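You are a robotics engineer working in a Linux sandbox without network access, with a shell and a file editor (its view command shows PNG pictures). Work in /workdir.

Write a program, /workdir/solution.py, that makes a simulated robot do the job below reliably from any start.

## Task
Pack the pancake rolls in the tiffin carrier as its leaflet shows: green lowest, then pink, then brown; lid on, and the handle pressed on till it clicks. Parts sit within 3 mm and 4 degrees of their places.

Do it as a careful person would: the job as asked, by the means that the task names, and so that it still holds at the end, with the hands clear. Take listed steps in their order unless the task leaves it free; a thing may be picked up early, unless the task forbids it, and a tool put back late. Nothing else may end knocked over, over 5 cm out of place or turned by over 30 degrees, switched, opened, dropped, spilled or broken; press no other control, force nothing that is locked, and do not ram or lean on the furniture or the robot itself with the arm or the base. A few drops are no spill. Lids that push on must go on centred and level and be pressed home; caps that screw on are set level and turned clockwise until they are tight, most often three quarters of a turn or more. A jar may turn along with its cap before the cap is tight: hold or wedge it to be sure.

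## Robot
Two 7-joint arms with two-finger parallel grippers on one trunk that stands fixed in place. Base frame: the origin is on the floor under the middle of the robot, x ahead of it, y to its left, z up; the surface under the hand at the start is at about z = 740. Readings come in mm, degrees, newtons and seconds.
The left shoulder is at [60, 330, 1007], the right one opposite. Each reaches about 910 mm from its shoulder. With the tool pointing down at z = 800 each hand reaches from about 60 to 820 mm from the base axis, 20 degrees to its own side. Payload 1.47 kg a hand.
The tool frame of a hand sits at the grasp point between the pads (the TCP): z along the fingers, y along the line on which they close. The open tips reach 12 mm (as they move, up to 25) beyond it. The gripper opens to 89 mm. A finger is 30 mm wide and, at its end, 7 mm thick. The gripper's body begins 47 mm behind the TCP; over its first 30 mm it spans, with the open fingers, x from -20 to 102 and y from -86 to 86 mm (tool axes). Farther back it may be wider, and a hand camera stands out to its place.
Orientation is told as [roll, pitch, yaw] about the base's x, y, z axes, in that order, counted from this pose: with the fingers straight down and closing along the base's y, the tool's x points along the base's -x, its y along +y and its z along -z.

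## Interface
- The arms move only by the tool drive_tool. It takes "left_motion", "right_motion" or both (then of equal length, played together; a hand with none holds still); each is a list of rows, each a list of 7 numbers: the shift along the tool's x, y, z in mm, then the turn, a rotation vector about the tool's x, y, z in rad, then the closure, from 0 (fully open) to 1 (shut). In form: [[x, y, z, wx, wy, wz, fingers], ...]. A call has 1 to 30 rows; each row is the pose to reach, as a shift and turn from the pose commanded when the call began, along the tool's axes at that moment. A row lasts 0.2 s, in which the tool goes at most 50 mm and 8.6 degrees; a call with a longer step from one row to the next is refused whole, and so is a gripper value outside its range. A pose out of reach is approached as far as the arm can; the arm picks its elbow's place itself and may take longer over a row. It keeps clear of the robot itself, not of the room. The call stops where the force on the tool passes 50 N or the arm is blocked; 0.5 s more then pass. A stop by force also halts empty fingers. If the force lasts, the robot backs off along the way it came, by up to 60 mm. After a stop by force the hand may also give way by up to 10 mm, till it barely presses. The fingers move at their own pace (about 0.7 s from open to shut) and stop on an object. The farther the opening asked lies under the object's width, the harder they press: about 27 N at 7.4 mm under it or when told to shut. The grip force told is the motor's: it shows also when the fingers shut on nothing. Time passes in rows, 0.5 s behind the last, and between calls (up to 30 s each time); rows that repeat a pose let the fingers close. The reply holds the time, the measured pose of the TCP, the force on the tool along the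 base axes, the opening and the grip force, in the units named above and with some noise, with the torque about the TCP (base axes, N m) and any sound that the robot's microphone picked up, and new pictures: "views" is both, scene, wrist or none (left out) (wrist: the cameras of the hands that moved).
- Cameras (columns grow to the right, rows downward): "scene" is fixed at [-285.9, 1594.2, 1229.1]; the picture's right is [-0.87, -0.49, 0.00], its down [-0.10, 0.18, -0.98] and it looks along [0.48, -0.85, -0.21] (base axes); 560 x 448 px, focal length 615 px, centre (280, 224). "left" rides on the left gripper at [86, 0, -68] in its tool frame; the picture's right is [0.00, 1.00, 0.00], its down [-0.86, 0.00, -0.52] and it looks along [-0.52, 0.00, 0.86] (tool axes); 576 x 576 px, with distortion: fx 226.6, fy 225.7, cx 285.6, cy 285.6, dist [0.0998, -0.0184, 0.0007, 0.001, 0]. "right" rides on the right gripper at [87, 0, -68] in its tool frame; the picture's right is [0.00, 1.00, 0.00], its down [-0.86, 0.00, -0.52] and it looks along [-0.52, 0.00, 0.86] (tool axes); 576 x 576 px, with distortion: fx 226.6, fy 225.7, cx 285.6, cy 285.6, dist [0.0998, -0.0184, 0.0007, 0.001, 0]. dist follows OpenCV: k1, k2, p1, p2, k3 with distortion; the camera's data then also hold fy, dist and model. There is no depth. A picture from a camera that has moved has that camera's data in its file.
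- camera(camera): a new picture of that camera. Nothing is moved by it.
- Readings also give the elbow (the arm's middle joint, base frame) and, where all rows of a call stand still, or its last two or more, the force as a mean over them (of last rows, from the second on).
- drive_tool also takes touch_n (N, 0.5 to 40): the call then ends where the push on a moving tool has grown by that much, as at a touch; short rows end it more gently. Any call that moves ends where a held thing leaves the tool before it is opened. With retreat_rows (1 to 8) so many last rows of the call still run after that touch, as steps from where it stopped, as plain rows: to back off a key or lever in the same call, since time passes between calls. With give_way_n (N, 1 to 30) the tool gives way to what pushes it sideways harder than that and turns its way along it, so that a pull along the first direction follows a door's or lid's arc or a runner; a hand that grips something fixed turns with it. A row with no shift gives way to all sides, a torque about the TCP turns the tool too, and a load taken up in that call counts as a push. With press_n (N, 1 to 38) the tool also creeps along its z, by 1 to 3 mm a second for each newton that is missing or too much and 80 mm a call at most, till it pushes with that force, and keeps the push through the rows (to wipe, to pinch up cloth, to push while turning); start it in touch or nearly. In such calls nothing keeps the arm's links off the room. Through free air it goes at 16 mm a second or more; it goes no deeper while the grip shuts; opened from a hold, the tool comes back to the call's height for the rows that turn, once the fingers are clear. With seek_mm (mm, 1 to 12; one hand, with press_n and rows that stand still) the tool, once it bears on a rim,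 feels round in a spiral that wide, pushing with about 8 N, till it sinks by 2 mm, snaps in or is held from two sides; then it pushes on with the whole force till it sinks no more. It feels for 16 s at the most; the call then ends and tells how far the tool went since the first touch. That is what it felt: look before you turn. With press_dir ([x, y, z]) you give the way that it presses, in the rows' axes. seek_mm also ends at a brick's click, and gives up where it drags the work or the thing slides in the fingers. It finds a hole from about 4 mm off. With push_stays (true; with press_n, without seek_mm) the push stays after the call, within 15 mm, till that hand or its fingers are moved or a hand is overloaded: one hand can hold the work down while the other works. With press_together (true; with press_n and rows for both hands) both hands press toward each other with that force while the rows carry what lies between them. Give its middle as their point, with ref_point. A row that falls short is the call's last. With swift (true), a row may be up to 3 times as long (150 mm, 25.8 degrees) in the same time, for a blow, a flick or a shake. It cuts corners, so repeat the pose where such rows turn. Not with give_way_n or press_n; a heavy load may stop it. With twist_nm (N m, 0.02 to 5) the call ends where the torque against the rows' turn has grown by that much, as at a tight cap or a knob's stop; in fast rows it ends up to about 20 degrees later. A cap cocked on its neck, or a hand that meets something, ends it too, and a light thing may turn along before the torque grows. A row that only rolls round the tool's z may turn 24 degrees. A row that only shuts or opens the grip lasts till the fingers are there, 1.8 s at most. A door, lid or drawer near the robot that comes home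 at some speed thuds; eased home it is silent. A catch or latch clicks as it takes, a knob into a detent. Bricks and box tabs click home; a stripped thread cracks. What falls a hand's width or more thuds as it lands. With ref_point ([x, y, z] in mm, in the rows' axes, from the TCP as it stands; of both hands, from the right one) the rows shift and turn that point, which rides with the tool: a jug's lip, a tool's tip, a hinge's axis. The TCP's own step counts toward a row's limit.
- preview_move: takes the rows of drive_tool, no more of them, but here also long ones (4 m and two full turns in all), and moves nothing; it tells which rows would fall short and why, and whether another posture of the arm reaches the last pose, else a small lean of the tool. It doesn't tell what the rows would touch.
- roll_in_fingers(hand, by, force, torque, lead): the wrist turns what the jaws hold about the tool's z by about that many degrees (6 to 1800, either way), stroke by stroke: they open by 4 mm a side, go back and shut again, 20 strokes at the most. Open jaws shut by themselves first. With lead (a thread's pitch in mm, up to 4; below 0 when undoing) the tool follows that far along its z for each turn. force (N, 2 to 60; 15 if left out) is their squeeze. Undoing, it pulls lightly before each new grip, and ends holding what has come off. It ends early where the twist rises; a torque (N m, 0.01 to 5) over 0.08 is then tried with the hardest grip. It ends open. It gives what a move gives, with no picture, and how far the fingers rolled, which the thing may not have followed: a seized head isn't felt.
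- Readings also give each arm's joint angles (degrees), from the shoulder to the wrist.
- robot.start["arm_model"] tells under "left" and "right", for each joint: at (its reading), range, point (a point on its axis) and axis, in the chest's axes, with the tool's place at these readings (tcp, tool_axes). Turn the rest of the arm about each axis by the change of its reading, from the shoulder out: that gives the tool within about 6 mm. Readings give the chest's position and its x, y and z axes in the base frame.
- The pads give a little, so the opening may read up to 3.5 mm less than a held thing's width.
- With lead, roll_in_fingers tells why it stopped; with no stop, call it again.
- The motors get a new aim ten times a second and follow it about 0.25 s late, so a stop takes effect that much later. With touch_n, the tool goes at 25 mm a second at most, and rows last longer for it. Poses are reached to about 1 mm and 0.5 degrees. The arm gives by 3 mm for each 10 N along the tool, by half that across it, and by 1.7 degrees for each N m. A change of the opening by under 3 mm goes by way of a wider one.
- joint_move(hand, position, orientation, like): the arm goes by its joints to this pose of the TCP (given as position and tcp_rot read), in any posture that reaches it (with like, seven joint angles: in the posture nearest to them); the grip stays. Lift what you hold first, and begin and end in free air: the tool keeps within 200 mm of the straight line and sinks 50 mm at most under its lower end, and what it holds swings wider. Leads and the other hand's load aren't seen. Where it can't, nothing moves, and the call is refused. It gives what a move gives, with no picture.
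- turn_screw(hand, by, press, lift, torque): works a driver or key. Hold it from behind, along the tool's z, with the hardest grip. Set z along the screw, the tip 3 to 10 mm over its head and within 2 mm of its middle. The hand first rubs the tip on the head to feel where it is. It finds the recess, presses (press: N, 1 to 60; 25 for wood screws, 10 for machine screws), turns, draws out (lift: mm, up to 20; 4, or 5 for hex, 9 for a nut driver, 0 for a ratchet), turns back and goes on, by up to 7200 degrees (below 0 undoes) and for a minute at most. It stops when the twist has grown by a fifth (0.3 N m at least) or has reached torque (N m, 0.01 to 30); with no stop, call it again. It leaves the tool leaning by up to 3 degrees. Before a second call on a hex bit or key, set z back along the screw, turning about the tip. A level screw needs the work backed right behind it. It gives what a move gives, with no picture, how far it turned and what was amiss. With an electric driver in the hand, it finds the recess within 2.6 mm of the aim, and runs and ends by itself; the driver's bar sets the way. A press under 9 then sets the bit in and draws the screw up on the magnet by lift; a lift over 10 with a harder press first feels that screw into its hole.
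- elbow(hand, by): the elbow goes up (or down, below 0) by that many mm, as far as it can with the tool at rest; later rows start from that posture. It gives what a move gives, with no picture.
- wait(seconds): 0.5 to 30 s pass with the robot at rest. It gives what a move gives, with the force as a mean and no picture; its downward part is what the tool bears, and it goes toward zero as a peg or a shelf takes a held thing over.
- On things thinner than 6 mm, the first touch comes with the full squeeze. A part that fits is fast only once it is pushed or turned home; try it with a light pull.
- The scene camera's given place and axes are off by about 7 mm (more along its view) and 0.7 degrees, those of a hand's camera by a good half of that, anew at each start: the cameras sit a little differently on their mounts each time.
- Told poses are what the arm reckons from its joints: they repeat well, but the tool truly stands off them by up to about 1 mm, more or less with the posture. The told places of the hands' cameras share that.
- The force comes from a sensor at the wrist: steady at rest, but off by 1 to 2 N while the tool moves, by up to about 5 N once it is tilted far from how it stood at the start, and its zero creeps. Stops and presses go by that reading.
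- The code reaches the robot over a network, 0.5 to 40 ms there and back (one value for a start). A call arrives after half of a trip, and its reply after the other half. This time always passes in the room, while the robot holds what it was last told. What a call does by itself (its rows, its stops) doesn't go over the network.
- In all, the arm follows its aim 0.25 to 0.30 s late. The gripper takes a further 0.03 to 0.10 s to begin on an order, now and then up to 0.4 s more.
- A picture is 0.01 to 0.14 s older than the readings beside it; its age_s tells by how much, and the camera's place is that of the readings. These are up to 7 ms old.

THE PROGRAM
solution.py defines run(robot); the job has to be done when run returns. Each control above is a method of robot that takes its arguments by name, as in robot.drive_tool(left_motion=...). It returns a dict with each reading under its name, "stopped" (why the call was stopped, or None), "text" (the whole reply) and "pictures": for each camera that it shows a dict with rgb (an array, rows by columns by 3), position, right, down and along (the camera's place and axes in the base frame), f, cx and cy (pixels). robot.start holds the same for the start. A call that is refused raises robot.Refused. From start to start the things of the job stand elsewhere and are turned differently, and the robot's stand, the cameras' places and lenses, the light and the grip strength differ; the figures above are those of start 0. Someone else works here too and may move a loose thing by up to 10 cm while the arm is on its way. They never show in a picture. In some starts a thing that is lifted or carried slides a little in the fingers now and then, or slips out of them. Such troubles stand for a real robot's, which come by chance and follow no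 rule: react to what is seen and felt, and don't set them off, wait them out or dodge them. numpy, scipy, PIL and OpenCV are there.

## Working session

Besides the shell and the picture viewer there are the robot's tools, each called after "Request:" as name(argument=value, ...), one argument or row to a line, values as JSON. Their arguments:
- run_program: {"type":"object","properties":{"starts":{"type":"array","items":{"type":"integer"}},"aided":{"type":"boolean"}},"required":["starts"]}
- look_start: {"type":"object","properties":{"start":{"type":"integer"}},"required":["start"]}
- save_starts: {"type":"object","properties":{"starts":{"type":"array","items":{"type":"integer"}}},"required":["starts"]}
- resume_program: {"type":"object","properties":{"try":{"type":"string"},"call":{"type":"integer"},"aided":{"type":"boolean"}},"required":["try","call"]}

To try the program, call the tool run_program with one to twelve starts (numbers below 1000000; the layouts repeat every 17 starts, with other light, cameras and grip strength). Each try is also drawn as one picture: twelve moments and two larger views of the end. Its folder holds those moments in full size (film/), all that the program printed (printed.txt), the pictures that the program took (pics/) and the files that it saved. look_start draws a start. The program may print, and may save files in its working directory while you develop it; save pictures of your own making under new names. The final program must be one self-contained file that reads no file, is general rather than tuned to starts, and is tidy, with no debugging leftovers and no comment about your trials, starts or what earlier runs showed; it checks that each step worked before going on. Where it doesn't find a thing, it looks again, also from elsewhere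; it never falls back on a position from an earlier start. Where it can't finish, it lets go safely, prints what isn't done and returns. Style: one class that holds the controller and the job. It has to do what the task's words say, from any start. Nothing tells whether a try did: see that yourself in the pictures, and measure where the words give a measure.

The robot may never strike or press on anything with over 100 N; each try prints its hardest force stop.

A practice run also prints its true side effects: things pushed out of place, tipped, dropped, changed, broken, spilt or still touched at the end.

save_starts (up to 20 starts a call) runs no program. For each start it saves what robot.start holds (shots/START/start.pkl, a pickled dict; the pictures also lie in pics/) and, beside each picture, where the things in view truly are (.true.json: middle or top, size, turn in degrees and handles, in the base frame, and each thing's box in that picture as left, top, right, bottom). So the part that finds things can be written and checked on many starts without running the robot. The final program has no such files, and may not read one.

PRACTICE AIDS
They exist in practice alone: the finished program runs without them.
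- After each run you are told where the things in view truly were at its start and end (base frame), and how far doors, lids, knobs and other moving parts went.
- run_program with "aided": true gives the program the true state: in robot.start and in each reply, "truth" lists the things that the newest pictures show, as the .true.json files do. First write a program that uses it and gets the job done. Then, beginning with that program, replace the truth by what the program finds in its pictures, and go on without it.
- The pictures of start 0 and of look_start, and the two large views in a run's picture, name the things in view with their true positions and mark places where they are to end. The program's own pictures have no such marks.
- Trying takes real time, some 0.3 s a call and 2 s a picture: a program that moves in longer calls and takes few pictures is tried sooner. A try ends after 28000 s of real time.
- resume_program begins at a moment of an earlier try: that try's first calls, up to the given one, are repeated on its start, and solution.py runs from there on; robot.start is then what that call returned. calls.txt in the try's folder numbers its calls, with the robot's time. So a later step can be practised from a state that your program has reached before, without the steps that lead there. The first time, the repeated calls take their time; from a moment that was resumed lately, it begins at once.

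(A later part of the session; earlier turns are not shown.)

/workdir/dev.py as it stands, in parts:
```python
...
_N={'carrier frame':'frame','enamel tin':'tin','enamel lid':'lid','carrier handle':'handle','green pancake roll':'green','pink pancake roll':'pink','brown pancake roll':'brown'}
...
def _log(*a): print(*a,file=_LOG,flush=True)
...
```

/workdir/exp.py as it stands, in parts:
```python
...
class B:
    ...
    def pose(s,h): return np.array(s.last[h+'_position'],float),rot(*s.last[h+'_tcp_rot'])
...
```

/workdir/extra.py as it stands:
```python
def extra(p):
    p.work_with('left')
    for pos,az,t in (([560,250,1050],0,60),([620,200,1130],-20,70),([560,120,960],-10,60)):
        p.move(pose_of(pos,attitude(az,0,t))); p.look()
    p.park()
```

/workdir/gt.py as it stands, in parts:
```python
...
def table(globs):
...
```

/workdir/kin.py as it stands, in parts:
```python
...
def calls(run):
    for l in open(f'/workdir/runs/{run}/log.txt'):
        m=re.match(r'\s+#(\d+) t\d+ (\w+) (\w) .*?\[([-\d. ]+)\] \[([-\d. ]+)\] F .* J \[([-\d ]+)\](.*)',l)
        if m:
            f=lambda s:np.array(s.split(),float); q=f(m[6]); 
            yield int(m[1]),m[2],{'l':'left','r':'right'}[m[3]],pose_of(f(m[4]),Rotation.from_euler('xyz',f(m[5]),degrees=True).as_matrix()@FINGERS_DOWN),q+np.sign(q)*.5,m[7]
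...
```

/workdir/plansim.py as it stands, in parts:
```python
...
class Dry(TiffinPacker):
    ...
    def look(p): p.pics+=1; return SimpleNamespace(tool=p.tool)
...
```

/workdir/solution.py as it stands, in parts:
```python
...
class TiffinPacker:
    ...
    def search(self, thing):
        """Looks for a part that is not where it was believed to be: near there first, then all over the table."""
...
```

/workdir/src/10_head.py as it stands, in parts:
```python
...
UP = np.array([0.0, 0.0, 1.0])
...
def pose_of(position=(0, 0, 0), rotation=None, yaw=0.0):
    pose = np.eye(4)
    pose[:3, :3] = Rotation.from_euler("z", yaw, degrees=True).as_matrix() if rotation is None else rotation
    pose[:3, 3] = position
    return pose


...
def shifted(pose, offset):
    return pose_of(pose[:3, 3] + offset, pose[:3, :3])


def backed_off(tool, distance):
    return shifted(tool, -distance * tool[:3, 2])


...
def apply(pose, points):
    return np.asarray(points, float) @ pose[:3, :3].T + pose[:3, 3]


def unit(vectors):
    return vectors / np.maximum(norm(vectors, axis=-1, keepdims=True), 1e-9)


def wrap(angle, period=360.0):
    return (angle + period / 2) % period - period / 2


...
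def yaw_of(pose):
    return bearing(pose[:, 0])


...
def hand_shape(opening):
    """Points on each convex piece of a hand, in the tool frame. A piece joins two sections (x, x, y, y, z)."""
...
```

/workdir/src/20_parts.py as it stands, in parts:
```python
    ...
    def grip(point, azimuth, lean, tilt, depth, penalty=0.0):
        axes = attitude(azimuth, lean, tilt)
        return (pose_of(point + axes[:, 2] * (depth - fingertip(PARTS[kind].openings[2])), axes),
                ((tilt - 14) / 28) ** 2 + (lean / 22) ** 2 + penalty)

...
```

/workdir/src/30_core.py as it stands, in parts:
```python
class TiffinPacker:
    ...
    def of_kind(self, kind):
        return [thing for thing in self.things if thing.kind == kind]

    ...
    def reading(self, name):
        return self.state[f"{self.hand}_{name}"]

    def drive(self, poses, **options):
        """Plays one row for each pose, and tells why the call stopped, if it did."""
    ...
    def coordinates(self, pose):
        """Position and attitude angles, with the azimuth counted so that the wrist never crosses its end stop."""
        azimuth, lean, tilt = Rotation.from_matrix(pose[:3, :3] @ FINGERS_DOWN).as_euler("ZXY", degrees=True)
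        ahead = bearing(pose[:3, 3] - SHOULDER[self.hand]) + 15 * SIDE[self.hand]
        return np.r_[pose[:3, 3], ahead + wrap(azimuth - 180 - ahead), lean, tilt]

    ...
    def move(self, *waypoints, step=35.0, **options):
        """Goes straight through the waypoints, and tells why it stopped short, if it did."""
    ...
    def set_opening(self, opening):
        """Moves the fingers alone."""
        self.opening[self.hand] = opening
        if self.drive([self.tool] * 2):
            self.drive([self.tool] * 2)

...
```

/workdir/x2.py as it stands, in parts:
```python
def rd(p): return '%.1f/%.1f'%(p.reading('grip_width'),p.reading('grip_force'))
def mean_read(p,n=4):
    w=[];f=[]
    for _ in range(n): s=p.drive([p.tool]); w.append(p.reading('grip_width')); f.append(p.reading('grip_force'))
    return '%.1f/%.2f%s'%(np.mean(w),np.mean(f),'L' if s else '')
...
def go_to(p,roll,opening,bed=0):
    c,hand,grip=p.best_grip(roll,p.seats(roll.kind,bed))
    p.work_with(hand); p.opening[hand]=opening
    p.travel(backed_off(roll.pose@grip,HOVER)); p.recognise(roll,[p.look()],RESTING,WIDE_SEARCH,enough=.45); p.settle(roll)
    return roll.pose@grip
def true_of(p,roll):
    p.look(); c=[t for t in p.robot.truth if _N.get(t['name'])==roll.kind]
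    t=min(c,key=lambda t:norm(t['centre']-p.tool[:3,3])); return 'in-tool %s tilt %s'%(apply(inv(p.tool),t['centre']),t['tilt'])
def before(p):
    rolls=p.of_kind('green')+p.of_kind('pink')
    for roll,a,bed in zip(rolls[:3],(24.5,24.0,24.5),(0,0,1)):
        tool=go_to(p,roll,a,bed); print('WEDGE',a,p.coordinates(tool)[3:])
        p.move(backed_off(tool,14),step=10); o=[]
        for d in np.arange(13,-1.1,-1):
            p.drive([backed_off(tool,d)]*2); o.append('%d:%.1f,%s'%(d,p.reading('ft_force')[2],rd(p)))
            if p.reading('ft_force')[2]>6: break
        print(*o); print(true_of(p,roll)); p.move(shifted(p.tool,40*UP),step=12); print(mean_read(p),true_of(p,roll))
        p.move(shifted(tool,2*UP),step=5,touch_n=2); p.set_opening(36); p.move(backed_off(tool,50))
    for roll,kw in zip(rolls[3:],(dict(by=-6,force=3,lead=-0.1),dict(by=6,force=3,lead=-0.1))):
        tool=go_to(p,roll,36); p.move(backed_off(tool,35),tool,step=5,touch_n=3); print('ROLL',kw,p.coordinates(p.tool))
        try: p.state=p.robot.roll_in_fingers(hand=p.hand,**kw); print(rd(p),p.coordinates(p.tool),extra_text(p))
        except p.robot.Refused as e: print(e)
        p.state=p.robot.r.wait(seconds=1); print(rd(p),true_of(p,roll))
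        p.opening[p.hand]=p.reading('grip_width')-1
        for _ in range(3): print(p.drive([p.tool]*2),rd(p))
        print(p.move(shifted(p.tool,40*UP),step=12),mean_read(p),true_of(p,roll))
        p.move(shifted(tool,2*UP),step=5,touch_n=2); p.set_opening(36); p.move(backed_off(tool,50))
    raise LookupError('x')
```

```bash
cd /workdir && python - <<'EOF'
s=open('x2.py').read()
s=s[:s.index('def before')]+'''def truth_pose(p,roll):
    c=[t for t in p.robot.truth if _N.get(t['name'])==roll.kind]
    t=min(c,key=lambda t:norm(t['centre']-roll.pose[:3,3])); y=yaw_of(roll.pose)
    return pose_of(t['centre'],yaw=y+wrap(t['yaw']-y,180)),t['tilt']
def before(p):
    rolls=p.of_kind('green')+p.of_kind('pink')
    for roll,a,bed in zip(rolls,(23.7,23.7,23.7,23.0,23.0,23.0),(0,1,-1,0,1,-1)):
        tool=go_to(p,roll,a,bed); grip=inv(roll.pose)@tool; print('WEDGE',a,p.coordinates(tool)[3:])
        for off in (0,1.5,-1.5,2.5,-2.5,0):
            roll.pose,t0=truth_pose(p,roll); tool=roll.pose@grip@pose_of([0,off,0])
            way=unit(UP-tool[:3,1]*tool[2,1]); p.opening[p.hand]=a
            p.move(shifted(tool,18*way),step=10); p.drive([p.tool]*2); f0=p.reading('ft_force')[2]; o=[]
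            for d in np.arange(14,-.1,-2):
                p.drive([shifted(tool,d*way)]*2); o.append(p.reading('ft_force')[2]-f0)
                if o[-1]>6: break
            p.move(shifted(p.tool,15*UP),step=12); r=mean_read(p,3); t=true_of(p,roll)
            p.move(shifted(tool,1*UP),step=5); p.set_opening(32); p.move(backed_off(tool,40)); p.look()
            print(off,'t0',t0,'Fz',np.array(o),r,t)
    raise LookupError('x')
'''
open('x2.py','w').write(s)
EOF
python resume.py 031_start20 98 x2.py 2>&1 | tail -3; for s in 18 24 29 30 17; do echo $s; grep -B2 "> complete \(tin\|lid\)" runs/031_start$s/log.txt >/dev/null; awk '/LOOK/{l=$0} /^> complete (tin|lid)/{print l}' runs/031_start$s/log.txt | cut -c1-260; done
```

```text
18
   #68 LOOK frame [652.0, 112.0] -96 
   #413 LOOK frame [652.0, 112.0] -96 gr(-43.2,-0.5,761|3,0) gr(42.3,-0.6,761|-1,0) gr(0.0,0.0,762|0,139) ti(-1.0,-0.1,767|0,0)
   #557 LOOK frame [652.0, 112.0] -96 gr(-43.2,-0.5,761|3,0) gr(42.3,-0.6,761|-1,0) gr(0.0,0.0,762|0,139) ti(-1.0,-0.1,767|0,0) pi(-0.1,1.0,806|0,0) pi(-41.4,1.7,806|0,0) pi(42.1,1.4,806|0,0) ti(-0.1,1.0,812|0,0)
   #686 LOOK frame [652.0, 112.0] -96 gr(-43.2,-0.5,761|3,0) gr(42.3,-0.6,761|-1,0) gr(0.0,0.0,762|0,139) ti(-1.0,-0.1,767|0,0) pi(-0.1,1.0,806|0,0) pi(-41.4,1.7,806|0,0) pi(42.1,1.4,806|0,0) ti(-0.1,1.0,812|0,0) br(-41.1,-1.3,851|0,0) br(0.0,0.0,851|1,0) br(4
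24
   #65 LOOK frame [657.0, 108.0] -89 
   #187 LOOK frame [657.0, 108.0] -89 gr(0.0,0.0,761|-1,0) gr(41.0,-0.7,761|0,0) gr(-43.0,-0.2,761|0,0) ti(-1.0,0.0,767|-1,0)
   #295 LOOK frame [657.0, 108.0] -89 gr(0.0,0.0,761|-1,0) gr(41.0,-0.7,761|0,0) gr(-43.0,-0.2,761|0,0) ti(-1.0,0.0,767|-1,0) pi(1.0,1.0,806|-2,0) pi(-41.0,1.7,806|-2,0) pi(42.0,0.3,808|0,39) ti(1.0,1.0,812|-1,0)
   #416 LOOK frame [657.0, 108.0] -89 gr(0.0,0.0,761|-1,0) gr(41.0,-0.7,761|0,0) gr(-43.0,-0.2,761|0,0) ti(-1.0,0.0,767|-1,0) pi(1.0,1.0,806|-2,0) pi(-41.0,1.7,806|-2,0) pi(42.0,0.3,808|0,39) ti(1.0,1.0,812|-1,0) br(1.0,1.0,851|0,0) br(-42.0,-0.3,851|1,0) br(4
29
   #66 LOOK frame [608.0, 70.0] -90 
   #162 LOOK frame [608.0, 70.0] -90 gr(-41.0,0.0,761|-1,0) gr(0.0,1.0,761|-1,0) gr(42.0,-1.0,761|0,0) ti(0.0,0.0,767|-1,0)
   #299 LOOK frame [608.0, 70.0] -90 gr(-41.0,0.0,761|-1,0) gr(0.0,1.0,761|-1,0) gr(42.0,-1.0,761|0,0) ti(0.0,0.0,767|-1,0) pi(0.0,0.0,806|0,0) pi(41.0,0.0,806|1,0) pi(-41.0,2.0,806|-1,0) ti(0.0,0.0,812|-1,0)
   #501 LOOK frame [608.0, 70.0] -90 gr(-41.0,0.0,761|-1,0) gr(0.0,1.0,761|-1,0) gr(42.0,-1.0,761|0,0) ti(0.0,0.0,767|-1,0) pi(0.0,1.0,806|0,0) pi(41.0,0.0,806|1,0) pi(-41.0,2.0,806|-1,0) ti(0.0,0.0,812|-1,0) br(-41.0,2.0,851|0,1) br(42.0,1.0,851|1,0) br(0.0,2
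30
   #74 LOOK frame [416.0, -36.0] -95 
   #454 LOOK frame [415.0, -35.0] -97 gr(-41.2,-1.0,761|1,1) gr(44.2,1.4,761|2,0) gr(1.1,-0.9,761|1,0) ti(1.0,0.1,767|1,0)
   #689 LOOK frame [415.0, -34.0] -97 gr(-40.2,-0.9,761|1,1) gr(44.3,0.4,761|1,0) gr(2.1,-0.7,761|1,0) ti(2.0,0.2,767|1,0) pi(-41.3,-0.0,806|2,0) pi(3.1,-0.6,806|1,1) pi(43.2,1.3,806|1,0) ti(1.0,0.1,812|1,0)
   #1007 LOOK frame [415.0, -34.0] -97 gr(-40.2,-0.9,761|1,1) gr(45.3,0.5,761|1,0) gr(2.1,-0.7,761|1,0) ti(2.0,0.2,767|1,0) pi(-41.3,-0.0,806|2,0) pi(3.1,-0.6,806|1,1) pi(43.2,1.3,806|1,0) ti(2.0,0.2,812|1,0) br(-0.0,0.0,851|-1,0) br(43.7,-2.7,851|-1,0) br(-40
17
   #70 LOOK frame [485.0, 60.0] -86 
   #427 LOOK frame [486.0, 60.0] -86 gr(41.0,-0.9,761|1,1) gr(-41.1,-0.1,761|0,0) gr(0.0,0.0,761|0,0) ti(0.0,0.0,767|0,0)
   #555 LOOK frame [486.0, 60.0] -86 gr(41.1,0.1,761|1,1) gr(-41.1,-0.1,761|0,0) gr(0.0,0.0,761|0,0) ti(0.0,0.0,767|0,0) pi(-41.0,0.9,806|0,0) pi(-0.9,1.1,806|0,0) pi(41.2,1.1,806|0,0) ti(-1.0,0.1,812|0,0)
   #671 LOOK frame [486.0, 60.0] -86 gr(41.1,0.1,761|1,1) gr(-41.1,-0.1,761|0,0) gr(0.0,0.0,761|0,0) ti(0.0,0.0,767|0,0) pi(-41.0,0.9,806|0,0) pi(-0.9,1.1,806|0,0) pi(41.2,1.1,806|0,0) ti(-1.0,0.1,812|0,0) br(-0.1,-1.0,851|0,0) br(41.0,-0.9,851|1,0) br(-41.2,-
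```

Request:
resume_program(
  try="031_start20",
  call=98,
  aided=true,
)

```text
start 20: the program ran to its end; ended at 897 s after 707 calls; force stops 0; side effects: rantang pink0 broken; picture: runs/033_start20/film.png
truly, at the start (base frame, mm): carrier frame middle [614.0, 63.0, 830.0], turned -8.0 degrees; enamel tin middle [543.0, 280.0, 766.0], turned -135.0 degrees; green pancake roll middle [449.0, 105.0, 752.0], turned -123.0 degrees; green pancake roll middle [390.0, -179.0, 752.0], turned -52.0 degrees; green pancake roll middle [363.0, -354.0, 752.0], turned -145.0 degrees; enamel tin middle [543.0, 460.0, 766.0], turned -135.0 degrees; pink pancake roll middle [399.0, 11.0, 752.0], turned -156.0 degrees; pink pancake roll middle [706.0, -447.0, 752.0], turned 160.0 degrees; pink pancake roll middle [520.0, -130.0, 756.0], turned -121.0 degrees; enamel tin middle [717.0, 280.0, 766.0], turned -135.0 degrees; brown pancake roll middle [518.0, -220.0, 756.0], turned -1.0 degrees; brown pancake roll middle [622.0, -106.0, 756.0], turned -99.0 degrees; brown pancake roll middle [564.0, -313.0, 756.0], turned -87.0 degrees; enamel lid middle [717.0, 460.0, 762.0], turned -90.0 degrees; carrier handle middle [735.0, -227.0, 778.0], turned 77.0 degrees; white parts tray middle [618.0, -220.0, 746.0], turned -90.0 degrees
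truly, at the end (base frame, mm): carrier frame middle [614.0, 63.0, 830.0], turned -8.0 degrees; enamel tin middle [613.0, 63.0, 767.0], turned 171.0 degrees; green pancake roll middle [452.0, 111.0, 752.0], turned -123.0 degrees; green pancake roll middle [386.0, -179.0, 752.0], turned -54.0 degrees; green pancake roll middle [359.0, -356.0, 752.0], turned -145.0 degrees; enamel tin middle [543.0, 460.0, 766.0], turned -135.0 degrees; pink pancake roll middle [402.0, 12.0, 753.0], turned -157.0 degrees; pink pancake roll middle [527.0, -128.0, 757.0], turned -119.0 degrees; enamel tin middle [717.0, 280.0, 766.0], turned -135.0 degrees; brown pancake roll middle [518.0, -220.0, 756.0], turned -1.0 degrees; brown pancake roll middle [622.0, -106.0, 756.0], turned -99.0 degrees; brown pancake roll middle [564.0, -313.0, 756.0], turned -87.0 degrees; enamel lid middle [717.0, 460.0, 762.0], turned -90.0 degrees; carrier handle middle [735.0, -227.0, 778.0], turned 77.0 degrees; red parts tray middle [630.0, 370.0, 746.0], turned -90.0 degrees; white parts tray middle [618.0, -220.0, 746.0], turned -90.0 degrees
.5] 24.0/1.57 in-tool [-6.1 -1.4 22.8] tilt 4
-2.5 t0 0 Fz [1.7 3.4 6.9] 23.6/0.10 in-tool [-16.1  -1.3  42. ] tilt 0
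0 t0 0 Fz [-0.1 -0.1  1.3 -0.2  1.3  1.   1.4  1. ] 24.0/1.47 in-tool [-6.2 -1.2 20.7] tilt 4
WEDGE 23.7 [128.5 -15.   25. ]
0 t0 0 Fz [0.2 0.9 1.7 1.5 1.9 2.2 2.4 1.9] 24.0/1.73 in-tool [-5.3  0.5 20.2] tilt 4
1.5 t0 0 Fz [1.2 2.  2.6 0.3 1.6 1.3 0.6 1.7] 23.6/1.43 in-tool [-5.6  0.7 21.2] tilt 3
-1.5 t0 0 Fz [0.2 0.1 2.4 1.8 1.3 1.4 1.4 0.9] 24.0/1.03 in-tool [-6.   0.4 21.4] tilt 4
2.5 t0 0 Fz [2.  2.1 3.2 1.1 0.8 0.2 1.  1. ] 24.4/0.73 in-tool [-7.2  0.  21.5] tilt 4
-2.5 t0 1 Fz [-0.3  0.2  1.3  1.2  0.7  0.8  0.9  0.8] 23.6/0.80 in-tool [-6.8  0.4 21. ] tilt 3
0 t0 1 Fz [0.6 0.8 1.1 1.4 0.8 1.8 1.5 0.5] 24.0/0.73 in-tool [-5.4  0.9 21. ] tilt 4
WEDGE 23.0 [-20.4   0.   10. ]
0 t0 0 Fz [0.2 1.8 2.2 2.9 3.2 3.9 3.7 4.3] 24.0/2.17 in-tool [ 1.1 -1.1 22.7] tilt 0
1.5 t0 0 Fz [0.  1.7 2.3 2.9 3.5 4.1 4.4 1. ] 24.0/2.33 in-tool [ 0.6  1.  22.5] tilt 0
-1.5 t0 0 Fz [0.  1.8 2.3 2.8 3.1 4.  2.4 1.2] 24.0/2.57 in-tool [-0.3 -0.7 22.7] tilt 0
2.5 t0 0 Fz [0.8 3.  2.7 3.  3.4 4.2 3.4 4.4] 24.0/2.63 in-tool [ 0.1  0.8 22.5] tilt 0
-2.5 t0 0 Fz [1.1 2.3 2.6 2.6 3.8 4.  4.3 4.8] 23.6/2.97 in-tool [ 1.1 -0.8 21.5] tilt 0
0 t0 0 Fz [-0.1  1.8  2.5  2.6  3.8  3.9  4.2  4.4] 23.6/2.77 in-tool [-0.4  0.7 21.4] tilt 0
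WEDGE 23.0 [58.4 15.  25. ]
0 t0 0 Fz [0.  1.  4.  5.9 9.9] 22.4/0.10 in-tool [-13.8  -1.8  38.1] tilt 0
1.5 t0 0 Fz [-0.4  0.2  2.7  3.8 -0.2 -0.1  0.9  1.4] 23.2/1.20 in-tool [-4.4 -1.2 23.1] tilt 3
-1.5 t0 1 Fz [0.9 1.7 2.2 3.9 1.8 0.9 1.  1.7] 23.6/0.97 in-tool [-5.  -0.6 22. ] tilt 3
2.5 t0 1 Fz [-0.2 -0.4  0.   1.4  0.5  0.6  0.9  0.8] 23.7/0.67 in-tool [-6.8 -0.6 23.8] tilt 4
-2.5 t0 1 Fz [1.9 3.8 5.2 8. ] 22.8/0.07 in-tool [-15.    1.4  40.5] tilt 1
0 t0 39 Fz [0.  0.1 0.2 1.8 1.8 0.  0.7 0.7] 23.6/0.50 in-tool [-10.5  -0.2  30.3] tilt 76
WEDGE 23.0 [ 24.3 -15.   25. ]
0 t0 0 Fz [0.8 1.1 3.5 4.  3.1 3.1 3.  2.7] 23.6/2.43 in-tool [-6.5  0.7 20.4] tilt 3
1.5 t0 0 Fz [1.7 2.9 6.2] 22.4/0.07 in-tool [-16.3   0.6  42.5] tilt 0
-1.5 t0 0 Fz [ 0.   0.9  2.9  0.1 -0.1  2.7  0.2  3. ] 23.6/2.53 in-tool [-6.4  0.3 23.4] tilt 2
2.5 t0 0 Fz [2.1 3.6 5.8 8.7] 23.2/0.07 in-tool [-15.4  -0.3  40.9] tilt 0
-2.5 t0 37 Fz [-0.2 -0.3  0.3  1.8  4.9  6.9] 23.2/0.03 in-tool [-12.3   0.9  39. ] tilt 79
0 t0 77 Fz [0.3 0.2 0.6 0.6 0.2 0.  0.6 0.2] 23.2/0.07 in-tool [-12.9   2.8  34. ] tilt 87
Not done: tin, green, tin, pink, tin, brown, lid, handle (x).
```

```bash
cd /workdir && head -12 runs/033_start20/printed.txt; python - <<'EOF'
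s=open('x2.py').read()
s=s[:s.index('def before')]+'''def before(p):
    rolls=p.of_kind('green')+p.of_kind('pink')+p.of_kind('brown')
    for roll,a,h,bed in zip(rolls,(24.2,24.2,24.2,23.7,23.7,23.7,23.7,24.2,23.2),(4,5.5,7,4,5.5,7,5.5,4,5.5),(1,1,-1,1,1,-1,0,1,1)):
        try: tool=go_to(p,roll,32,bed)
        except Exception as e: print(e); continue
        grip=inv(roll.pose)@tool; _log('@ WEDGE',a,h,p.coordinates(tool)[3:])
        for off in (0,1.5,-1.5,2.5,-2.5,0):
            roll.pose,t0=truth_pose(p,roll); tool=roll.pose@grip@pose_of([0,off,0])
            way=unit(UP-tool[:3,1]*tool[2,1])
            D=h-((apply(tool,np.vstack(hand_shape(24).fingers))-roll.pose[:3,3])@way).min()
            p.move(shifted(tool,D*way),step=8); p.drive([shifted(tool,D*way)]*2); f0=p.reading('ft_force')[2]; o=[]
            p.opening[p.hand]=a; L=p.drive([p.tool]*2); r0=rd(p)
            for d in np.linspace(D,0,6):
                L=p.drive([shifted(tool,d*way)]*2) or L; o.append(p.reading('ft_force')[2]-f0)
                if o[-1]>5: break
            p.move(shifted(p.tool,15*UP),step=12); r=mean_read(p,3); t=true_of(p,roll)
            p.move(shifted(tool,1*UP),step=5); p.set_opening(32); p.move(backed_off(tool,40)); p.look()
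            _log('@',off,'t0',t0,'D%.1f'%D,r0,'L' if L else '','Fz',np.array(o),r,t)
    raise LookupError('x')
'''
open('x2.py','w').write(s)
EOF
python resume.py 031_start20 98 x2.py 2>&1 | tail -3
```

```text
WEDGE 23.7 [56.5  0.  10. ]
0 t0 0 Fz [ 0.   0.   0.7  1.9 -0.4  2.5  3.8  3.4] 24.4/1.53 in-tool [ 1.7  0.7 21.8] tilt 0
1.5 t0 0 Fz [0.4 1.8 1.3 1.9 2.2 3.  2.7 2.8] 24.0/2.40 in-tool [ 1.3  0.5 22.8] tilt 0
-1.5 t0 0 Fz [-0.2  0.4  0.1  1.2  1.8  0.3  3.3  3. ] 24.0/2.13 in-tool [ 1.4  0.  22.8] tilt 0
2.5 t0 0 Fz [0.4 2.  4.3 0.5 1.4 0.6 3.2 2.8] 24.4/2.20 in-tool [ 1.2  0.6 22. ] tilt 0
-2.5 t0 0 Fz [0.2 2.  3.5 2.4 2.5 3.3 2.2 3.4] 24.0/2.30 in-tool [ 1.3 -0.  22. ] tilt 0
0 t0 0 Fz [0.1 0.  0.3 1.3 1.5 1.8 0.  2.3] 24.0/2.57 in-tool [-0.4  0.7 22.2] tilt 0
WEDGE 23.7 [-145.7   15.    25. ]
0 t0 0 Fz [0.2 1.  2.5 2.8 0.8 2.  2.1 1.8] 24.4/1.70 in-tool [-5.4 -1.  20.7] tilt 3
1.5 t0 0 Fz [0.  0.  1.5 0.4 1.1 1.3 1.5 0.2] 24.0/1.07 in-tool [-5.7 -1.4 21.1] tilt 3
-1.5 t0 0 Fz [ 0.5  1.2  2.1  1.7  1.5 -0.3  1.1  0.8] 24.4/0.80 in-tool [-6.  -0.5 20.1] tilt 4
2.5 t0 0 Fz [-0.1 -0.1  1.4  1.8  1.5  1.8  1.7  1.5] 24.0/1.57 in-tool [-6.1 -1.4 22.8] tilt 4
```

Request:
resume_program(
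  try="031_start20",
  call=98,
  aided=true,
)

```text
start 20: the program ran to its end; ended at 1244 s after 1026 calls; force stops 0; side effects: rantang brown2 broken; picture: runs/034_start20/film.png
truly, at the start (base frame, mm): carrier frame middle [614.0, 63.0, 830.0], turned -8.0 degrees; enamel tin middle [543.0, 280.0, 766.0], turned -135.0 degrees; green pancake roll middle [449.0, 105.0, 752.0], turned -123.0 degrees; green pancake roll middle [390.0, -179.0, 752.0], turned -52.0 degrees; green pancake roll middle [363.0, -354.0, 752.0], turned -145.0 degrees; enamel tin middle [543.0, 460.0, 766.0], turned -135.0 degrees; pink pancake roll middle [399.0, 11.0, 752.0], turned -156.0 degrees; pink pancake roll middle [706.0, -447.0, 752.0], turned 160.0 degrees; pink pancake roll middle [520.0, -130.0, 756.0], turned -121.0 degrees; enamel tin middle [717.0, 280.0, 766.0], turned -135.0 degrees; brown pancake roll middle [518.0, -220.0, 756.0], turned -1.0 degrees; brown pancake roll middle [622.0, -106.0, 756.0], turned -99.0 degrees; brown pancake roll middle [564.0, -313.0, 756.0], turned -87.0 degrees; enamel lid middle [717.0, 460.0, 762.0], turned -90.0 degrees; carrier handle middle [735.0, -227.0, 778.0], turned 77.0 degrees; white parts tray middle [618.0, -220.0, 746.0], turned -90.0 degrees
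truly, at the end (base frame, mm): carrier frame middle [614.0, 63.0, 830.0], turned -8.0 degrees; enamel tin middle [613.0, 63.0, 767.0], turned 171.0 degrees; green pancake roll middle [453.0, 109.0, 752.0], turned -127.0 degrees; green pancake roll middle [385.0, -179.0, 752.0], turned -55.0 degrees; green pancake roll middle [362.0, -352.0, 752.0], turned -143.0 degrees; enamel tin middle [543.0, 460.0, 766.0], turned -135.0 degrees; pink pancake roll middle [404.0, 7.0, 752.0], turned -159.0 degrees; pink pancake roll middle [527.0, -130.0, 756.0], turned -122.0 degrees; enamel tin middle [717.0, 280.0, 766.0], turned -135.0 degrees; brown pancake roll middle [522.0, -222.0, 756.0], turned 6.0 degrees; brown pancake roll middle [622.0, -101.0, 756.0], turned -101.0 degrees; brown pancake roll middle [552.0, -318.0, 756.0], turned -88.0 degrees; enamel lid middle [717.0, 460.0, 762.0], turned -90.0 degrees; carrier handle middle [735.0, -227.0, 778.0], turned 77.0 degrees; red parts tray middle [630.0, 370.0, 746.0], turned -90.0 degrees; white parts tray middle [618.0, -220.0, 746.0], turned -90.0 degrees
Not done: tin, green, tin, pink, tin, brown, lid, handle (x).
```

```bash
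cd /workdir && grep '^@' runs/034_start20/log.txt | sed 's/in-tool //; s/  */ /g'
```

```text
@ WEDGE 24.2 4 [ 57.3 -15. 25. ]
@ 0 t0 0 D10.1 24.4/1.0 L Fz [0.5 2.6 0.1 2.6 1.9 1.4] 24.8/1.23 [-6. -0.2 21.6] tilt 3
@ 1.5 t0 0 D10.1 24.8/1.1 Fz [ 1.6 1.6 -0.1 -0.6 1.7 1.4] 24.8/1.43 [-4.4 0.5 20.7] tilt 4
@ -1.5 t0 0 D10.1 24.8/0.1 Fz [1.8 2. 1.8 1.5 0.3 0.9] 24.0/0.03 [-12.2 2.6 35.9] tilt 1
@ 2.5 t0 1 D10.1 24.4/0.1 Fz [-0.3 0.6 -0.1 0.1 0.5 -0.2] 24.4/0.03 [-11.4 2.9 35.2] tilt 1
@ -2.5 t0 1 D10.1 24.4/0.0 Fz [ 0.1 -0.1 -0.2 -0.3 0. 0.3] 24.4/0.10 [-12.8 3.2 34.3] tilt 1
@ 0 t0 1 D10.1 24.4/0.0 Fz [0.1 0.2 0.7 0.1 0.4 0.2] 24.4/0.03 [-11.5 3.4 34.9] tilt 1
@ WEDGE 24.2 5.5 [-145.2 15. 25. ]
@ 0 t0 0 D11.6 24.0/0.6 Fz [1.6 2.6 2.2 2.2 1.9 1.7] 24.4/1.47 [-5.1 -0.2 22.5] tilt 4
@ 1.5 t0 0 D11.6 24.8/1.4 Fz [-0.2 1.8 1.2 1.2 1.2 0.6] 24.8/1.33 [-6.8 -0.7 22.1] tilt 3
@ -1.5 t0 0 D11.6 24.0/0.1 Fz [0.7 2.9 1.6 2. 1.8 1.4] 24.4/1.60 [-5.9 -0.4 20.8] tilt 3
@ 2.5 t0 0 D11.6 24.4/0.1 Fz [-0.1 1.7 1.6 1.5 1.7 1.3] 25.2/0.97 [-6. -0.7 21.6] tilt 2
@ -2.5 t0 0 D11.6 24.0/0.8 Fz [0.7 2.8 2.4 2.1 1.9 2.7] 24.4/1.80 [-6. -0.8 20. ] tilt 4
@ 0 t0 0 D11.6 24.4/0.4 Fz [0.6 2.5 0. 1.8 1.9 1.5] 24.4/1.17 [-6.7 -0.6 21.3] tilt 4
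@ WEDGE 24.2 7 [128.5 -15. 25. ]
@ 0 t0 0 D13.1 24.4/0.0 Fz [ 0.1 1.6 -0.1 1.4 1.7 0.2] 24.8/1.37 [-4.9 0.2 20.7] tilt 4
@ 1.5 t0 0 D13.1 24.4/0.7 Fz [0.2 2.3 1. 2.3 2.2 2.6] 24.4/1.70 [-5.8 0.6 21. ] tilt 4
@ -1.5 t0 0 D13.1 24.4/0.0 Fz [-0.7 1.5 1. 0.9 1.2 0.6] 24.8/1.20 [-6.6 0.1 21.6] tilt 2
@ 2.5 t0 0 D13.1 24.0/0.4 Fz [0.1 2.2 1.9 1.8 0.4 1.8] 24.4/1.53 [-5.2 0.4 20.7] tilt 3
@ -2.5 t0 0 D13.1 24.4/0.0 Fz [0. 1.8 5.1] 24.4/0.07 [-14.9 3.2 42.3] tilt 0
@ 0 t0 0 D13.1 24.0/0.1 Fz [0.3 2.5 2.2 1.7 1.5 1.5] 24.8/1.63 [-5.6 0.1 21.8] tilt 3
@ WEDGE 23.7 4 [-20.1 15. 25. ]
@ 0 t0 0 D10.1 24.0/1.7 L Fz [0.5 2.7 0.7 0.1 2.2 1.9] 24.0/1.63 [-5.1 -0.2 21.2] tilt 4
@ 1.5 t0 0 D10.1 23.6/3.2 Fz [1. 2.7 3. 3.3 3.1 2.8] 23.6/2.50 [-6. 0.4 21.1] tilt 3
@ -1.5 t0 0 D10.1 24.0/2.5 L Fz [2.3 2.4 2.2 2.2 2.2 1.2] 24.0/1.87 [-6. 0.1 20.4] tilt 4
@ 2.5 t0 0 D10.1 24.4/0.6 Fz [1.6 2.8 1.6 2.4 1.6 2.1] 24.0/1.70 [-6.9 -0. 22.8] tilt 2
@ -2.5 t0 0 D10.1 24.0/1.0 L Fz [-0.3 0.5 0.5 0.3 1. 0.8] 24.0/0.67 [-4.9 -0.1 21.9] tilt 4
@ 0 t0 1 D10.1 24.0/1.5 Fz [0.4 1.2 0.7 0.9 1. 0.7] 24.4/0.97 [-6.3 0.7 23.7] tilt 4
@ WEDGE 23.7 5.5 [59.3 15. 25. ]
@ 0 t0 0 D11.6 23.6/1.2 Fz [0.4 2.7 5.7] 23.2/0.03 [-15. -2.2 40.4] tilt 0
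@ 1.5 t0 0 D11.6 24.0/0.3 Fz [ 0.4 1.9 -0.4 1.4 1.4 2. ] 24.4/1.57 [-6.4 -0.7 22.5] tilt 3
@ -1.5 t0 0 D11.6 23.6/0.8 Fz [0.4 3.8 6.3] 23.2/0.10 [-14.2 -1.9 39.8] tilt 0
@ 2.5 t0 0 D11.6 24.0/0.0 L Fz [ 0.7 2.5 -0.2 1.9 0.9 2.1] 24.4/1.63 [-5.8 -0.2 23.4] tilt 2
@ -2.5 t0 0 D11.6 24.0/0.3 L Fz [1.4 4.1 0.8 2.2 1.8 2.6] 24.0/1.90 [-6.3 -0.5 22.4] tilt 3
@ 0 t0 0 D11.6 24.0/0.5 L Fz [-0.5 2.1 0.4 -0.3 0.9 0.6] 24.0/0.60 [-6.2 -0.9 22.8] tilt 4
@ WEDGE 23.7 7 [ 24.3 -15. 25. ]
@ 0 t0 0 D13.1 24.0/0.0 L Fz [0.6 2. 3. 0.3 0.7 0.6] 24.0/0.07 [-12.2 3.3 34.9] tilt 0
@ 1.5 t0 0 D13.1 23.2/0.0 Fz [0.7 2.6 0.9 1. 1.2 0.6] 23.2/0.03 [-13. 3. 34.3] tilt 0
@ -1.5 t0 0 D13.1 23.6/0.1 Fz [0. 0.1 0.1 0.9 1.2 0.7] 23.6/0.07 [-12.6 2.7 35. ] tilt 0
@ 2.5 t0 0 D13.1 24.0/0.1 Fz [0.4 0.7 0.9 0.8 0.7 0.6] 23.6/0.07 [-12. 2.9 34.6] tilt 0
@ -2.5 t0 0 D13.1 24.0/0.1 Fz [0. 0.4 0.2 0.3 0.2 0.9] 24.0/0.00 [-11.4 3.5 36.1] tilt 0
@ 0 t0 0 D13.1 23.2/0.1 Fz [0.1 1.8 0.7 0.6 1.1 1. ] 23.2/0.07 [-12.2 2.2 34.8] tilt 0
@ WEDGE 23.7 5.5 [81.2 0. 10. ]
@ 0 t0 0 D10.8 23.6/0.5 Fz [0.2 2.1 2.7 3.4 4. 3.6] 24.4/1.87 [ 0.7 0.1 22.3] tilt 2
@ 1.5 t0 0 D10.8 23.6/0.6 Fz [1.1 1.7 3.3 3.9 4. 4.2] 24.0/1.90 [ 0.7 0.4 22.3] tilt 1
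@ -1.5 t0 0 D10.8 24.4/0.2 Fz [ 0.1 0.9 -0.3 1.9 4.4 4.5] 23.6/2.83 [ 2. 0.1 22.6] tilt 2
@ 2.5 t0 0 D10.8 23.6/1.0 Fz [-0.2 1.6 2.8 4. 3.6 3.7] 24.4/2.37 [ 0.1 0.2 22.9] tilt 2
@ -2.5 t0 0 D10.8 24.4/0.7 Fz [0.3 0.8 0.7 2.5 3.4 3.7] 24.4/1.63 [ 0.5 0.4 20.9] tilt 3
@ 0 t0 0 D10.8 23.6/0.2 Fz [0.2 2.5 2.5 3.6 4.4 4.4] 24.4/2.20 [ 0. 0.2 21.3] tilt 2
@ WEDGE 24.2 4 [-1.5 18. 19. ]
@ 0 t0 0 D9.1 24.8/0.5 L Fz [-0.2 -0.3 3.2 6.3] 24.0/0.10 [-13. -3.6 37. ] tilt 0
@ 1.5 t0 0 D9.1 24.4/1.0 Fz [0.2 2.1 4.3 6. ] 24.0/0.07 [-11.8 -3. 38. ] tilt 0
@ -1.5 t0 0 D9.1 24.8/0.1 L Fz [ 2.6 3.3 4. 0.5 -0.5 0.8] 24.4/0.07 [-9.1 -2.4 36.7] tilt 1
@ 2.5 t0 1 D9.1 24.0/0.1 Fz [0.2 0.7 0.6 0.4 0.6 0.8] 24.0/0.77 [-9. -0.6 30. ] tilt 15
@ -2.5 t0 1 D9.1 24.4/0.1 Fz [0.2 0.2 0.5 0.5 0.7 0.7] 24.4/0.80 [-9.2 -1.1 30.2] tilt 10
@ 0 t0 1 D9.1 24.4/0.2 Fz [0.2 0.7 0.8 0.4 0.8 0.1] 24.4/0.07 [-11.5 -2.3 36. ] tilt 1
@ WEDGE 23.2 5.5 [-87.1 15. 25. ]
@ 0 t0 0 D11.6 24.0/1.4 Fz [0.3 2.5 5.8] 23.2/0.10 [-16.9 0.5 43.6] tilt 0
@ 1.5 t0 1 D11.6 23.6/0.7 Fz [0.5 2.3 4.8 2.5 0.7 1.9] 24.0/1.77 [-5.1 0.1 20.4] tilt 39
@ -1.5 t0 37 D11.6 22.8/0.1 Fz [0.2 2.2 4.1 7. ] 22.8/0.10 [-14.9 4.1 40.4] tilt 80
@ 2.5 t0 99 D11.6 23.2/0.2 Fz [0. 0. 0.4 2.2 0. 0.8] 23.2/0.07 [-12.6 -3.8 35.6] tilt 80
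@ -2.5 t0 80 D11.6 23.2/0.4 Fz [ 0. 0.4 1.2 4.1 -0.2 0. ] 23.2/0.07 [-11. -2. 35.1] tilt 80
@ 0 t0 80 D11.6 23.6/0.1 Fz [ 0.1 -0.4 0. 0.1 -0.2 -0.1] 23.6/0.03 [-13. -3.1 34.9] tilt 80
```

```bash
cd /workdir && python - <<'EOF'
s=open('x2.py').read()
s=s[:s.index('def before')]+'''def before(p):
    rolls=p.of_kind('green')+p.of_kind('pink')+p.of_kind('brown')
    V=[([28.2],24.2,1),([28.2],24.2,0),([27.4],24.2,-1),([29.4],24.2,1),([36],24.2,1),([28.2],25,-1),([28.2],23.5,0),([30,26.4],23.3,0),([28.2],24.2,1)]
    for i,(roll,(pre,a,bed)) in enumerate(zip(rolls,V)):
        tool=go_to(p,roll,36,bed); p.move(backed_off(tool,35),tool,step=5,touch_n=3); o=[]
        for k in range(20):
            for x in pre: p.opening[p.hand]=x; L0=p.drive([tool]*2)
            p.opening[p.hand]=a; L=p.drive([tool]*5 if i<8 else [shifted(tool,z*UP) for z in(.3,.6,.3,.1,0)]); w=[p.reading('grip_width')]; f=[p.reading('grip_force')]
            L2=p.drive([tool]); w.append(p.reading('grip_width')); f.append(p.reading('grip_force'))
            o.append('%s%.1f%s%s%s'%('l'*bool(L0),np.mean(w)+np.mean(f)/.9,'L'*bool(L),'M'*bool(L2),'(%.1f)'%max(f) if max(f)>4 else ''))
        _log('@',pre,a,p.coordinates(tool)[4:],*o)
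        p.set_opening(36); p.move(backed_off(tool,50))
    raise LookupError('x')
'''
open('x2.py','w').write(s)
EOF
python resume.py 031_start20 98 x2.py 2>&1 | tail -3
```

```text
(no output)
```

Request:
resume_program(
  try="031_start20",
  call=98,
  aided=false,
)

```text
start 20: the program ran to its end; ended at 999 s after 657 calls; force stops 0; side effects: rantang brown0 broken; picture: runs/035_start20/film.png
truly, at the start (base frame, mm): carrier frame middle [614.0, 63.0, 830.0], turned -8.0 degrees; enamel tin middle [543.0, 280.0, 766.0], turned -135.0 degrees; green pancake roll middle [449.0, 105.0, 752.0], turned -123.0 degrees; green pancake roll middle [390.0, -179.0, 752.0], turned -52.0 degrees; green pancake roll middle [363.0, -354.0, 752.0], turned -145.0 degrees; enamel tin middle [543.0, 460.0, 766.0], turned -135.0 degrees; pink pancake roll middle [399.0, 11.0, 752.0], turned -156.0 degrees; pink pancake roll middle [706.0, -447.0, 752.0], turned 160.0 degrees; pink pancake roll middle [520.0, -130.0, 756.0], turned -121.0 degrees; enamel tin middle [717.0, 280.0, 766.0], turned -135.0 degrees; brown pancake roll middle [518.0, -220.0, 756.0], turned -1.0 degrees; brown pancake roll middle [622.0, -106.0, 756.0], turned -99.0 degrees; brown pancake roll middle [564.0, -313.0, 756.0], turned -87.0 degrees; enamel lid middle [717.0, 460.0, 762.0], turned -90.0 degrees; carrier handle middle [735.0, -227.0, 778.0], turned 77.0 degrees; white parts tray middle [618.0, -220.0, 746.0], turned -90.0 degrees
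truly, at the end (base frame, mm): carrier frame middle [614.0, 63.0, 830.0], turned -8.0 degrees; enamel tin middle [613.0, 63.0, 767.0], turned 171.0 degrees; green pancake roll middle [453.0, 109.0, 752.0], turned -123.0 degrees; green pancake roll middle [388.0, -176.0, 752.0], turned -52.0 degrees; green pancake roll middle [366.0, -352.0, 752.0], turned -146.0 degrees; enamel tin middle [543.0, 460.0, 766.0], turned -135.0 degrees; pink pancake roll middle [403.0, 12.0, 752.0], turned -156.0 degrees; pink pancake roll middle [522.0, -128.0, 756.0], turned -120.0 degrees; enamel tin middle [717.0, 280.0, 766.0], turned -135.0 degrees; brown pancake roll middle [519.0, -220.0, 756.0], turned -1.0 degrees; brown pancake roll middle [622.0, -102.0, 756.0], turned -99.0 degrees; brown pancake roll middle [564.0, -317.0, 756.0], turned -87.0 degrees; enamel lid middle [717.0, 460.0, 762.0], turned -90.0 degrees; carrier handle middle [735.0, -227.0, 778.0], turned 77.0 degrees; red parts tray middle [630.0, 370.0, 746.0], turned -90.0 degrees; white parts tray middle [618.0, -220.0, 746.0], turned -90.0 degrees
Not done: tin, green, tin, pink, tin, brown, lid, handle (x).
```

```bash
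cd /workdir && grep '^@' runs/035_start20/log.txt | sed 's/in-tool //; s/  */ /g'
```

```text
@ [28.2] 24.2 [-15. 25.] 26.5 26.3 26.5 26.4 26.8 26.0 26.4 26.5 26.7 27.0 26.6 26.8 26.5 26.8 26.8 26.0 26.8 26.5 26.7 26.6
@ [28.2] 24.2 [ 0. 19.] 26.3 24.7L 24.7 24.5 24.9 25.0 24.8 24.8 25.4 25.1 24.7 24.5 25.0 24.9 24.9 25.2 25.3 25.2 24.7 24.7
@ [27.4] 24.2 [-15. 25.] 26.1 26.5 25.9 26.8 26.5 26.7 26.7 26.3 26.9L 25.7L 24.5L 24.7 25.3 25.1 24.7 24.4 25.3 24.6 24.9 25.0
@ [29.4] 24.2 [15. 25.] 25.8M 26.4 26.5 26.6 26.7 26.7 26.4 26.9 26.8 25.9L 26.2M 25.7 25.8 25.9 26.3 25.9 25.7 25.8 26.4 25.6
@ [36] 24.2 [15. 25.] 26.7 26.7 26.7 26.8 26.9 26.1 26.4 26.0 26.6M 27.4M 26.3 26.7 27.1 26.8 26.4 27.0 27.1 26.3 26.1L 25.8L
@ [28.2] 25 [-15. 25.] 26.9 26.5 26.5 26.6M 25.4L 26.2 26.3 25.2 26.3 25.9 26.1 26.3 26.3 25.1 25.8 26.0 25.2 26.2 26.2 25.6
@ [28.2] 23.5 [ 0. 10.] 24.7L 24.8 24.4 24.2 24.7 24.9 25.3 25.1 25.1 24.6 25.0 25.2 24.0 24.9 24.4 24.9 24.4 25.5 24.8 24.7
@ [30, 26.4] 23.3 [ 0. 10.] 27.5 27.1 27.1 26.5 23.9L 23.9 23.7 23.6 23.9 23.7 24.1 24.5 24.5 23.7 23.8 23.7 23.8 23.9 24.3 24.4
@ [28.2] 24.2 [15. 25.] 26.5 26.3 26.6 26.5 26.7 26.0 27.0 26.5 26.6 26.4 27.0 26.4 26.0 26.1 26.0 26.6 26.4 26.5 26.6 26.7
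```

```bash
cd /workdir && sed -n '/^def before/,$p' runs/020_start26/solution.py; sed -n '/^def before/,$p' runs/017_start26/solution.py; python - <<'EOF'
import re
T={int(l.split()[0]):float(l.split()[1]) for l in open('runs/035_start20/calls.txt') if l[0].isdigit()}
o=[]
for l in open('runs/035_start20/log.txt'):
    m=re.match(r' +#(\d+) t\d+ drive (\w) (\d+) .* w (\S+) (\S+) J \[[^]]*\](.*)',l)
    if l.startswith('@'): print(*o); o=[]
    if m and float(m[4])<26.2 and (m[3]=='5' or 'left the' in l):
        n=int(m[1]); o.append('%.1f%s'%(T[n]-T[n-1],'[%s r%s %s/%s]'%(m[3],re.search(r'row (\d)',l)[1],m[4],m[5]) if 'left the' in l else ''))
EOF
```

```text
1.6 1.6 1.5 1.6 1.6 1.6 1.6 1.5 1.5 1.6 1.6 1.6 1.5 1.5 1.6 1.6 1.6 1.5 1.5 1.6
1.6 1.6[5 r5 24.4/0.1] 1.6 1.6 1.5 1.5 1.6 1.6 1.6 1.6 1.5 1.6 1.6 1.6 1.6 1.5 1.6 1.6 1.6 1.6
1.6 1.6 1.5 1.6 1.6 1.6 1.5 1.6 1.8[5 r5 24.8/2.4] 1.6[5 r5 24.8/1.0] 1.7[5 r5 24.0/0.2] 1.6 1.6 1.5 1.6 1.6 1.6 1.6 1.5 1.5
1.6 1.0[1 r1 24.4/0.9] 1.6 1.6 1.6 1.5 1.6 1.6 1.6 1.6 2.0[5 r5 24.8/0.6] 1.6 1.2[1 r1 24.4/1.6] 1.6 1.6 1.5 1.5 1.6 1.6 1.5 1.6 1.6
1.6 1.5 1.6 1.6 1.6 1.6 1.5 1.6 1.6 1.2[1 r1 24.8/1.5] 1.6 1.2[1 r1 25.2/3.2] 1.6 1.6 1.5 1.6 1.6 1.5 1.6 1.6 1.8[5 r5 24.4/1.7]
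1.5 1.6 1.6 1.6 1.0[1 r1 25.2/1.1] 1.8[5 r5 24.8/0.0] 1.6 1.5 1.5 1.6 1.6 1.6 1.6 1.5 1.6 1.6 1.6 1.6 1.5 1.7 1.6
1.7[5 r5 23.6/0.7] 1.6 1.6 1.5 1.6 1.6 1.6 1.6 1.6 1.5 1.6 1.6 1.5 1.6 1.6 2.1 1.6 1.5 1.5 1.6
1.6 1.5 1.5 1.5 1.6[5 r5 23.2/0.1] 1.6 1.5 1.5 1.5 1.5 1.6 1.6 1.6 1.6 1.6 1.6 1.6 1.6 1.5 1.6
1.6 1.6 1.6 1.6 1.5 1.5 1.6 1.6 1.6 1.5 1.5 1.6 1.5 1.6 1.6 1.6 1.6 1.5 1.6 1.6
```

```bash
cd /workdir && python - <<'EOF'
import sys
sys.argv=['x']
from gt import *
import collections
for g in ('010*','011*','012*','013*','014*','015*','016*','031*'):
    C=collections.defaultdict(lambda:[0,0,0,0,0])
    for r in table([g]):
        if r.lifted is None: continue
        c=C[r.run]; c[0]+=1; c[1]+=any(x.left for x in r.dr[:r.lifted]); c[2]+=r.dr[r.lifted].left; c[3]+=any(x.left for x in r.dr[r.lifted+1:]); c[4]+=r.out=='lost'
    print(g,np.sum(list(C.values()),0),{k[9:]:v for k,v in C.items()})
EOF
grep -n "def extra" -A22 runs/020_start26/solution.py | tail -30; tail -30 runs/020_start26/solution.py
```

```text
010* 0.0 {}
011* 0.0 {}
012* [21  3  0  0  0] {'1': [17, 2, 0, 0, 0], '10': [4, 1, 0, 0, 0]}
013* [17  1  1  0  1] {'0': [3, 0, 0, 0, 0], '1': [4, 1, 0, 0, 0], '10': [3, 0, 0, 0, 0], '13': [3, 0, 0, 0, 0], '3': [4, 0, 1, 0, 1]}
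014* [33  3  2  0  3] {'0': [4, 1, 0, 0, 0], '12': [2, 0, 0, 0, 0], '4': [10, 2, 2, 0, 0], '5': [8, 0, 0, 0, 1], '9': [9, 0, 0, 0, 2]}
015* 0.0 {}
016* [63 11  3  1  2] {'14': [9, 2, 0, 0, 0], '15': [8, 1, 0, 0, 1], '2': [10, 0, 0, 0, 0], '26': [10, 5, 0, 0, 0], '5': [9, 1, 1, 1, 0], '6': [9, 1, 2, 0, 1], '8': [8, 1, 0, 0, 0]}
031* [120  26  13   4  24] {'17': [15, 2, 1, 0, 6], '18': [15, 6, 4, 0, 5], '20': [9, 1, 3, 0, 0], '23': [10, 2, 0, 0, 1], '24': [10, 0, 0, 2, 1], '27': [10, 2, 0, 0, 1], '28': [4, 1, 1, 1, 2], '29': [11, 3, 0, 0, 2], '30': [17, 5, 4, 1, 6], '32': [10, 1, 0, 0, 0], '33': [9, 3, 0, 0, 0]}
import numpy as np, time
def run(robot):
    h='right'; S={'t':robot.start['time']}
    def rd(d):
        if h+'_grip_width' not in d: return str(list(d))
        dt=d['time']-S['t']; S['t']=d['time']
        return '%.1f/%.1f(%.1f%s)'%(d[h+'_grip_width'],d[h+'_grip_force'],dt,'L' if d['stopped'] else '')
    def go(*ws,dx=0,**k):
        return rd(robot.drive_tool(**{h+'_motion':[[dx,0,0,0,0,0,1-w/89] for w in ws]},**k))
    print(rd(robot.preview_move(right_motion=[[0,0,0,0,0,0,.6]])), rd(robot.camera(camera='right')))
    for i in range(24):
        print(go(36,36), go(25.5,dx=1.1), rd(robot.wait(seconds=0.5)),rd(robot.wait(seconds=0.5)), go(25.5,dx=-1.1))
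```

```bash
cd /workdir && grep -B3 -m1 "pick_up green" runs/031_start30/log.txt | cut -c1-120; python - <<'EOF'
s=open('x2.py').read()
s=s[:s.index('def before')]+'''def before(p):
    rolls=p.of_kind('green')+p.of_kind('pink')+p.of_kind('brown')
    V=[(54,24.2,1),(54,24.2,0),(54,23.6,-1),(46,24.2,0)]
    for i,(roll,(pre,a,bed)) in enumerate(zip(rolls,V)):
        tool=go_to(p,roll,36,bed); p.move(backed_off(tool,35),tool,step=5,touch_n=3); o=[]
        for k in range(11):
            p.opening[p.hand]=pre; L0=p.drive([shifted(tool,1.5*UP)]*2)
            p.opening[p.hand]=a; t=p.state['time']; L=p.drive([shifted(p.tool,-1.5*UP)]); r='%s%s(%.1f)'%(rd(p),'L'*bool(L),p.state['time']-t)
            L2=p.drive([shifted(tool,z*UP) for z in (1,3,4,3,1,0)])
            o.append('%s>%s%s'%(r,rd(p),'M'*bool(L2)))
        _log('@',pre,a,p.coordinates(tool)[4:],*o)
        p.set_opening(36); p.move(backed_off(tool,50))
    raise LookupError('x')
'''
open('x2.py','w').write(s)
EOF
```

```text
   #104 LOOK frame [416.0, -36.0] -95 ti(0.9,1.1,767|0,0)
   fit tin [104] sup 0.80 [416.3 -37.2 746. ] -95.2 moved 0.2 0.1 err [-0.7 -0.2  1.5] yaw -0.2 tilt 0.1/0
   fit frame [104] sup 0.82 [415.2 -36.2 741.4] 84.9 moved 0.0 0.0 err [-0.8 -0.2  1.4] yaw -0.1 tilt 0.0/0
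> pick_up green right   [ 717.  -374.   777.3  -98.   -15.    25. ]
```

```bash
cd /workdir && python resume.py 031_start30 104 x2.py 2>&1 | tail -3
```

```text
(no output)
```

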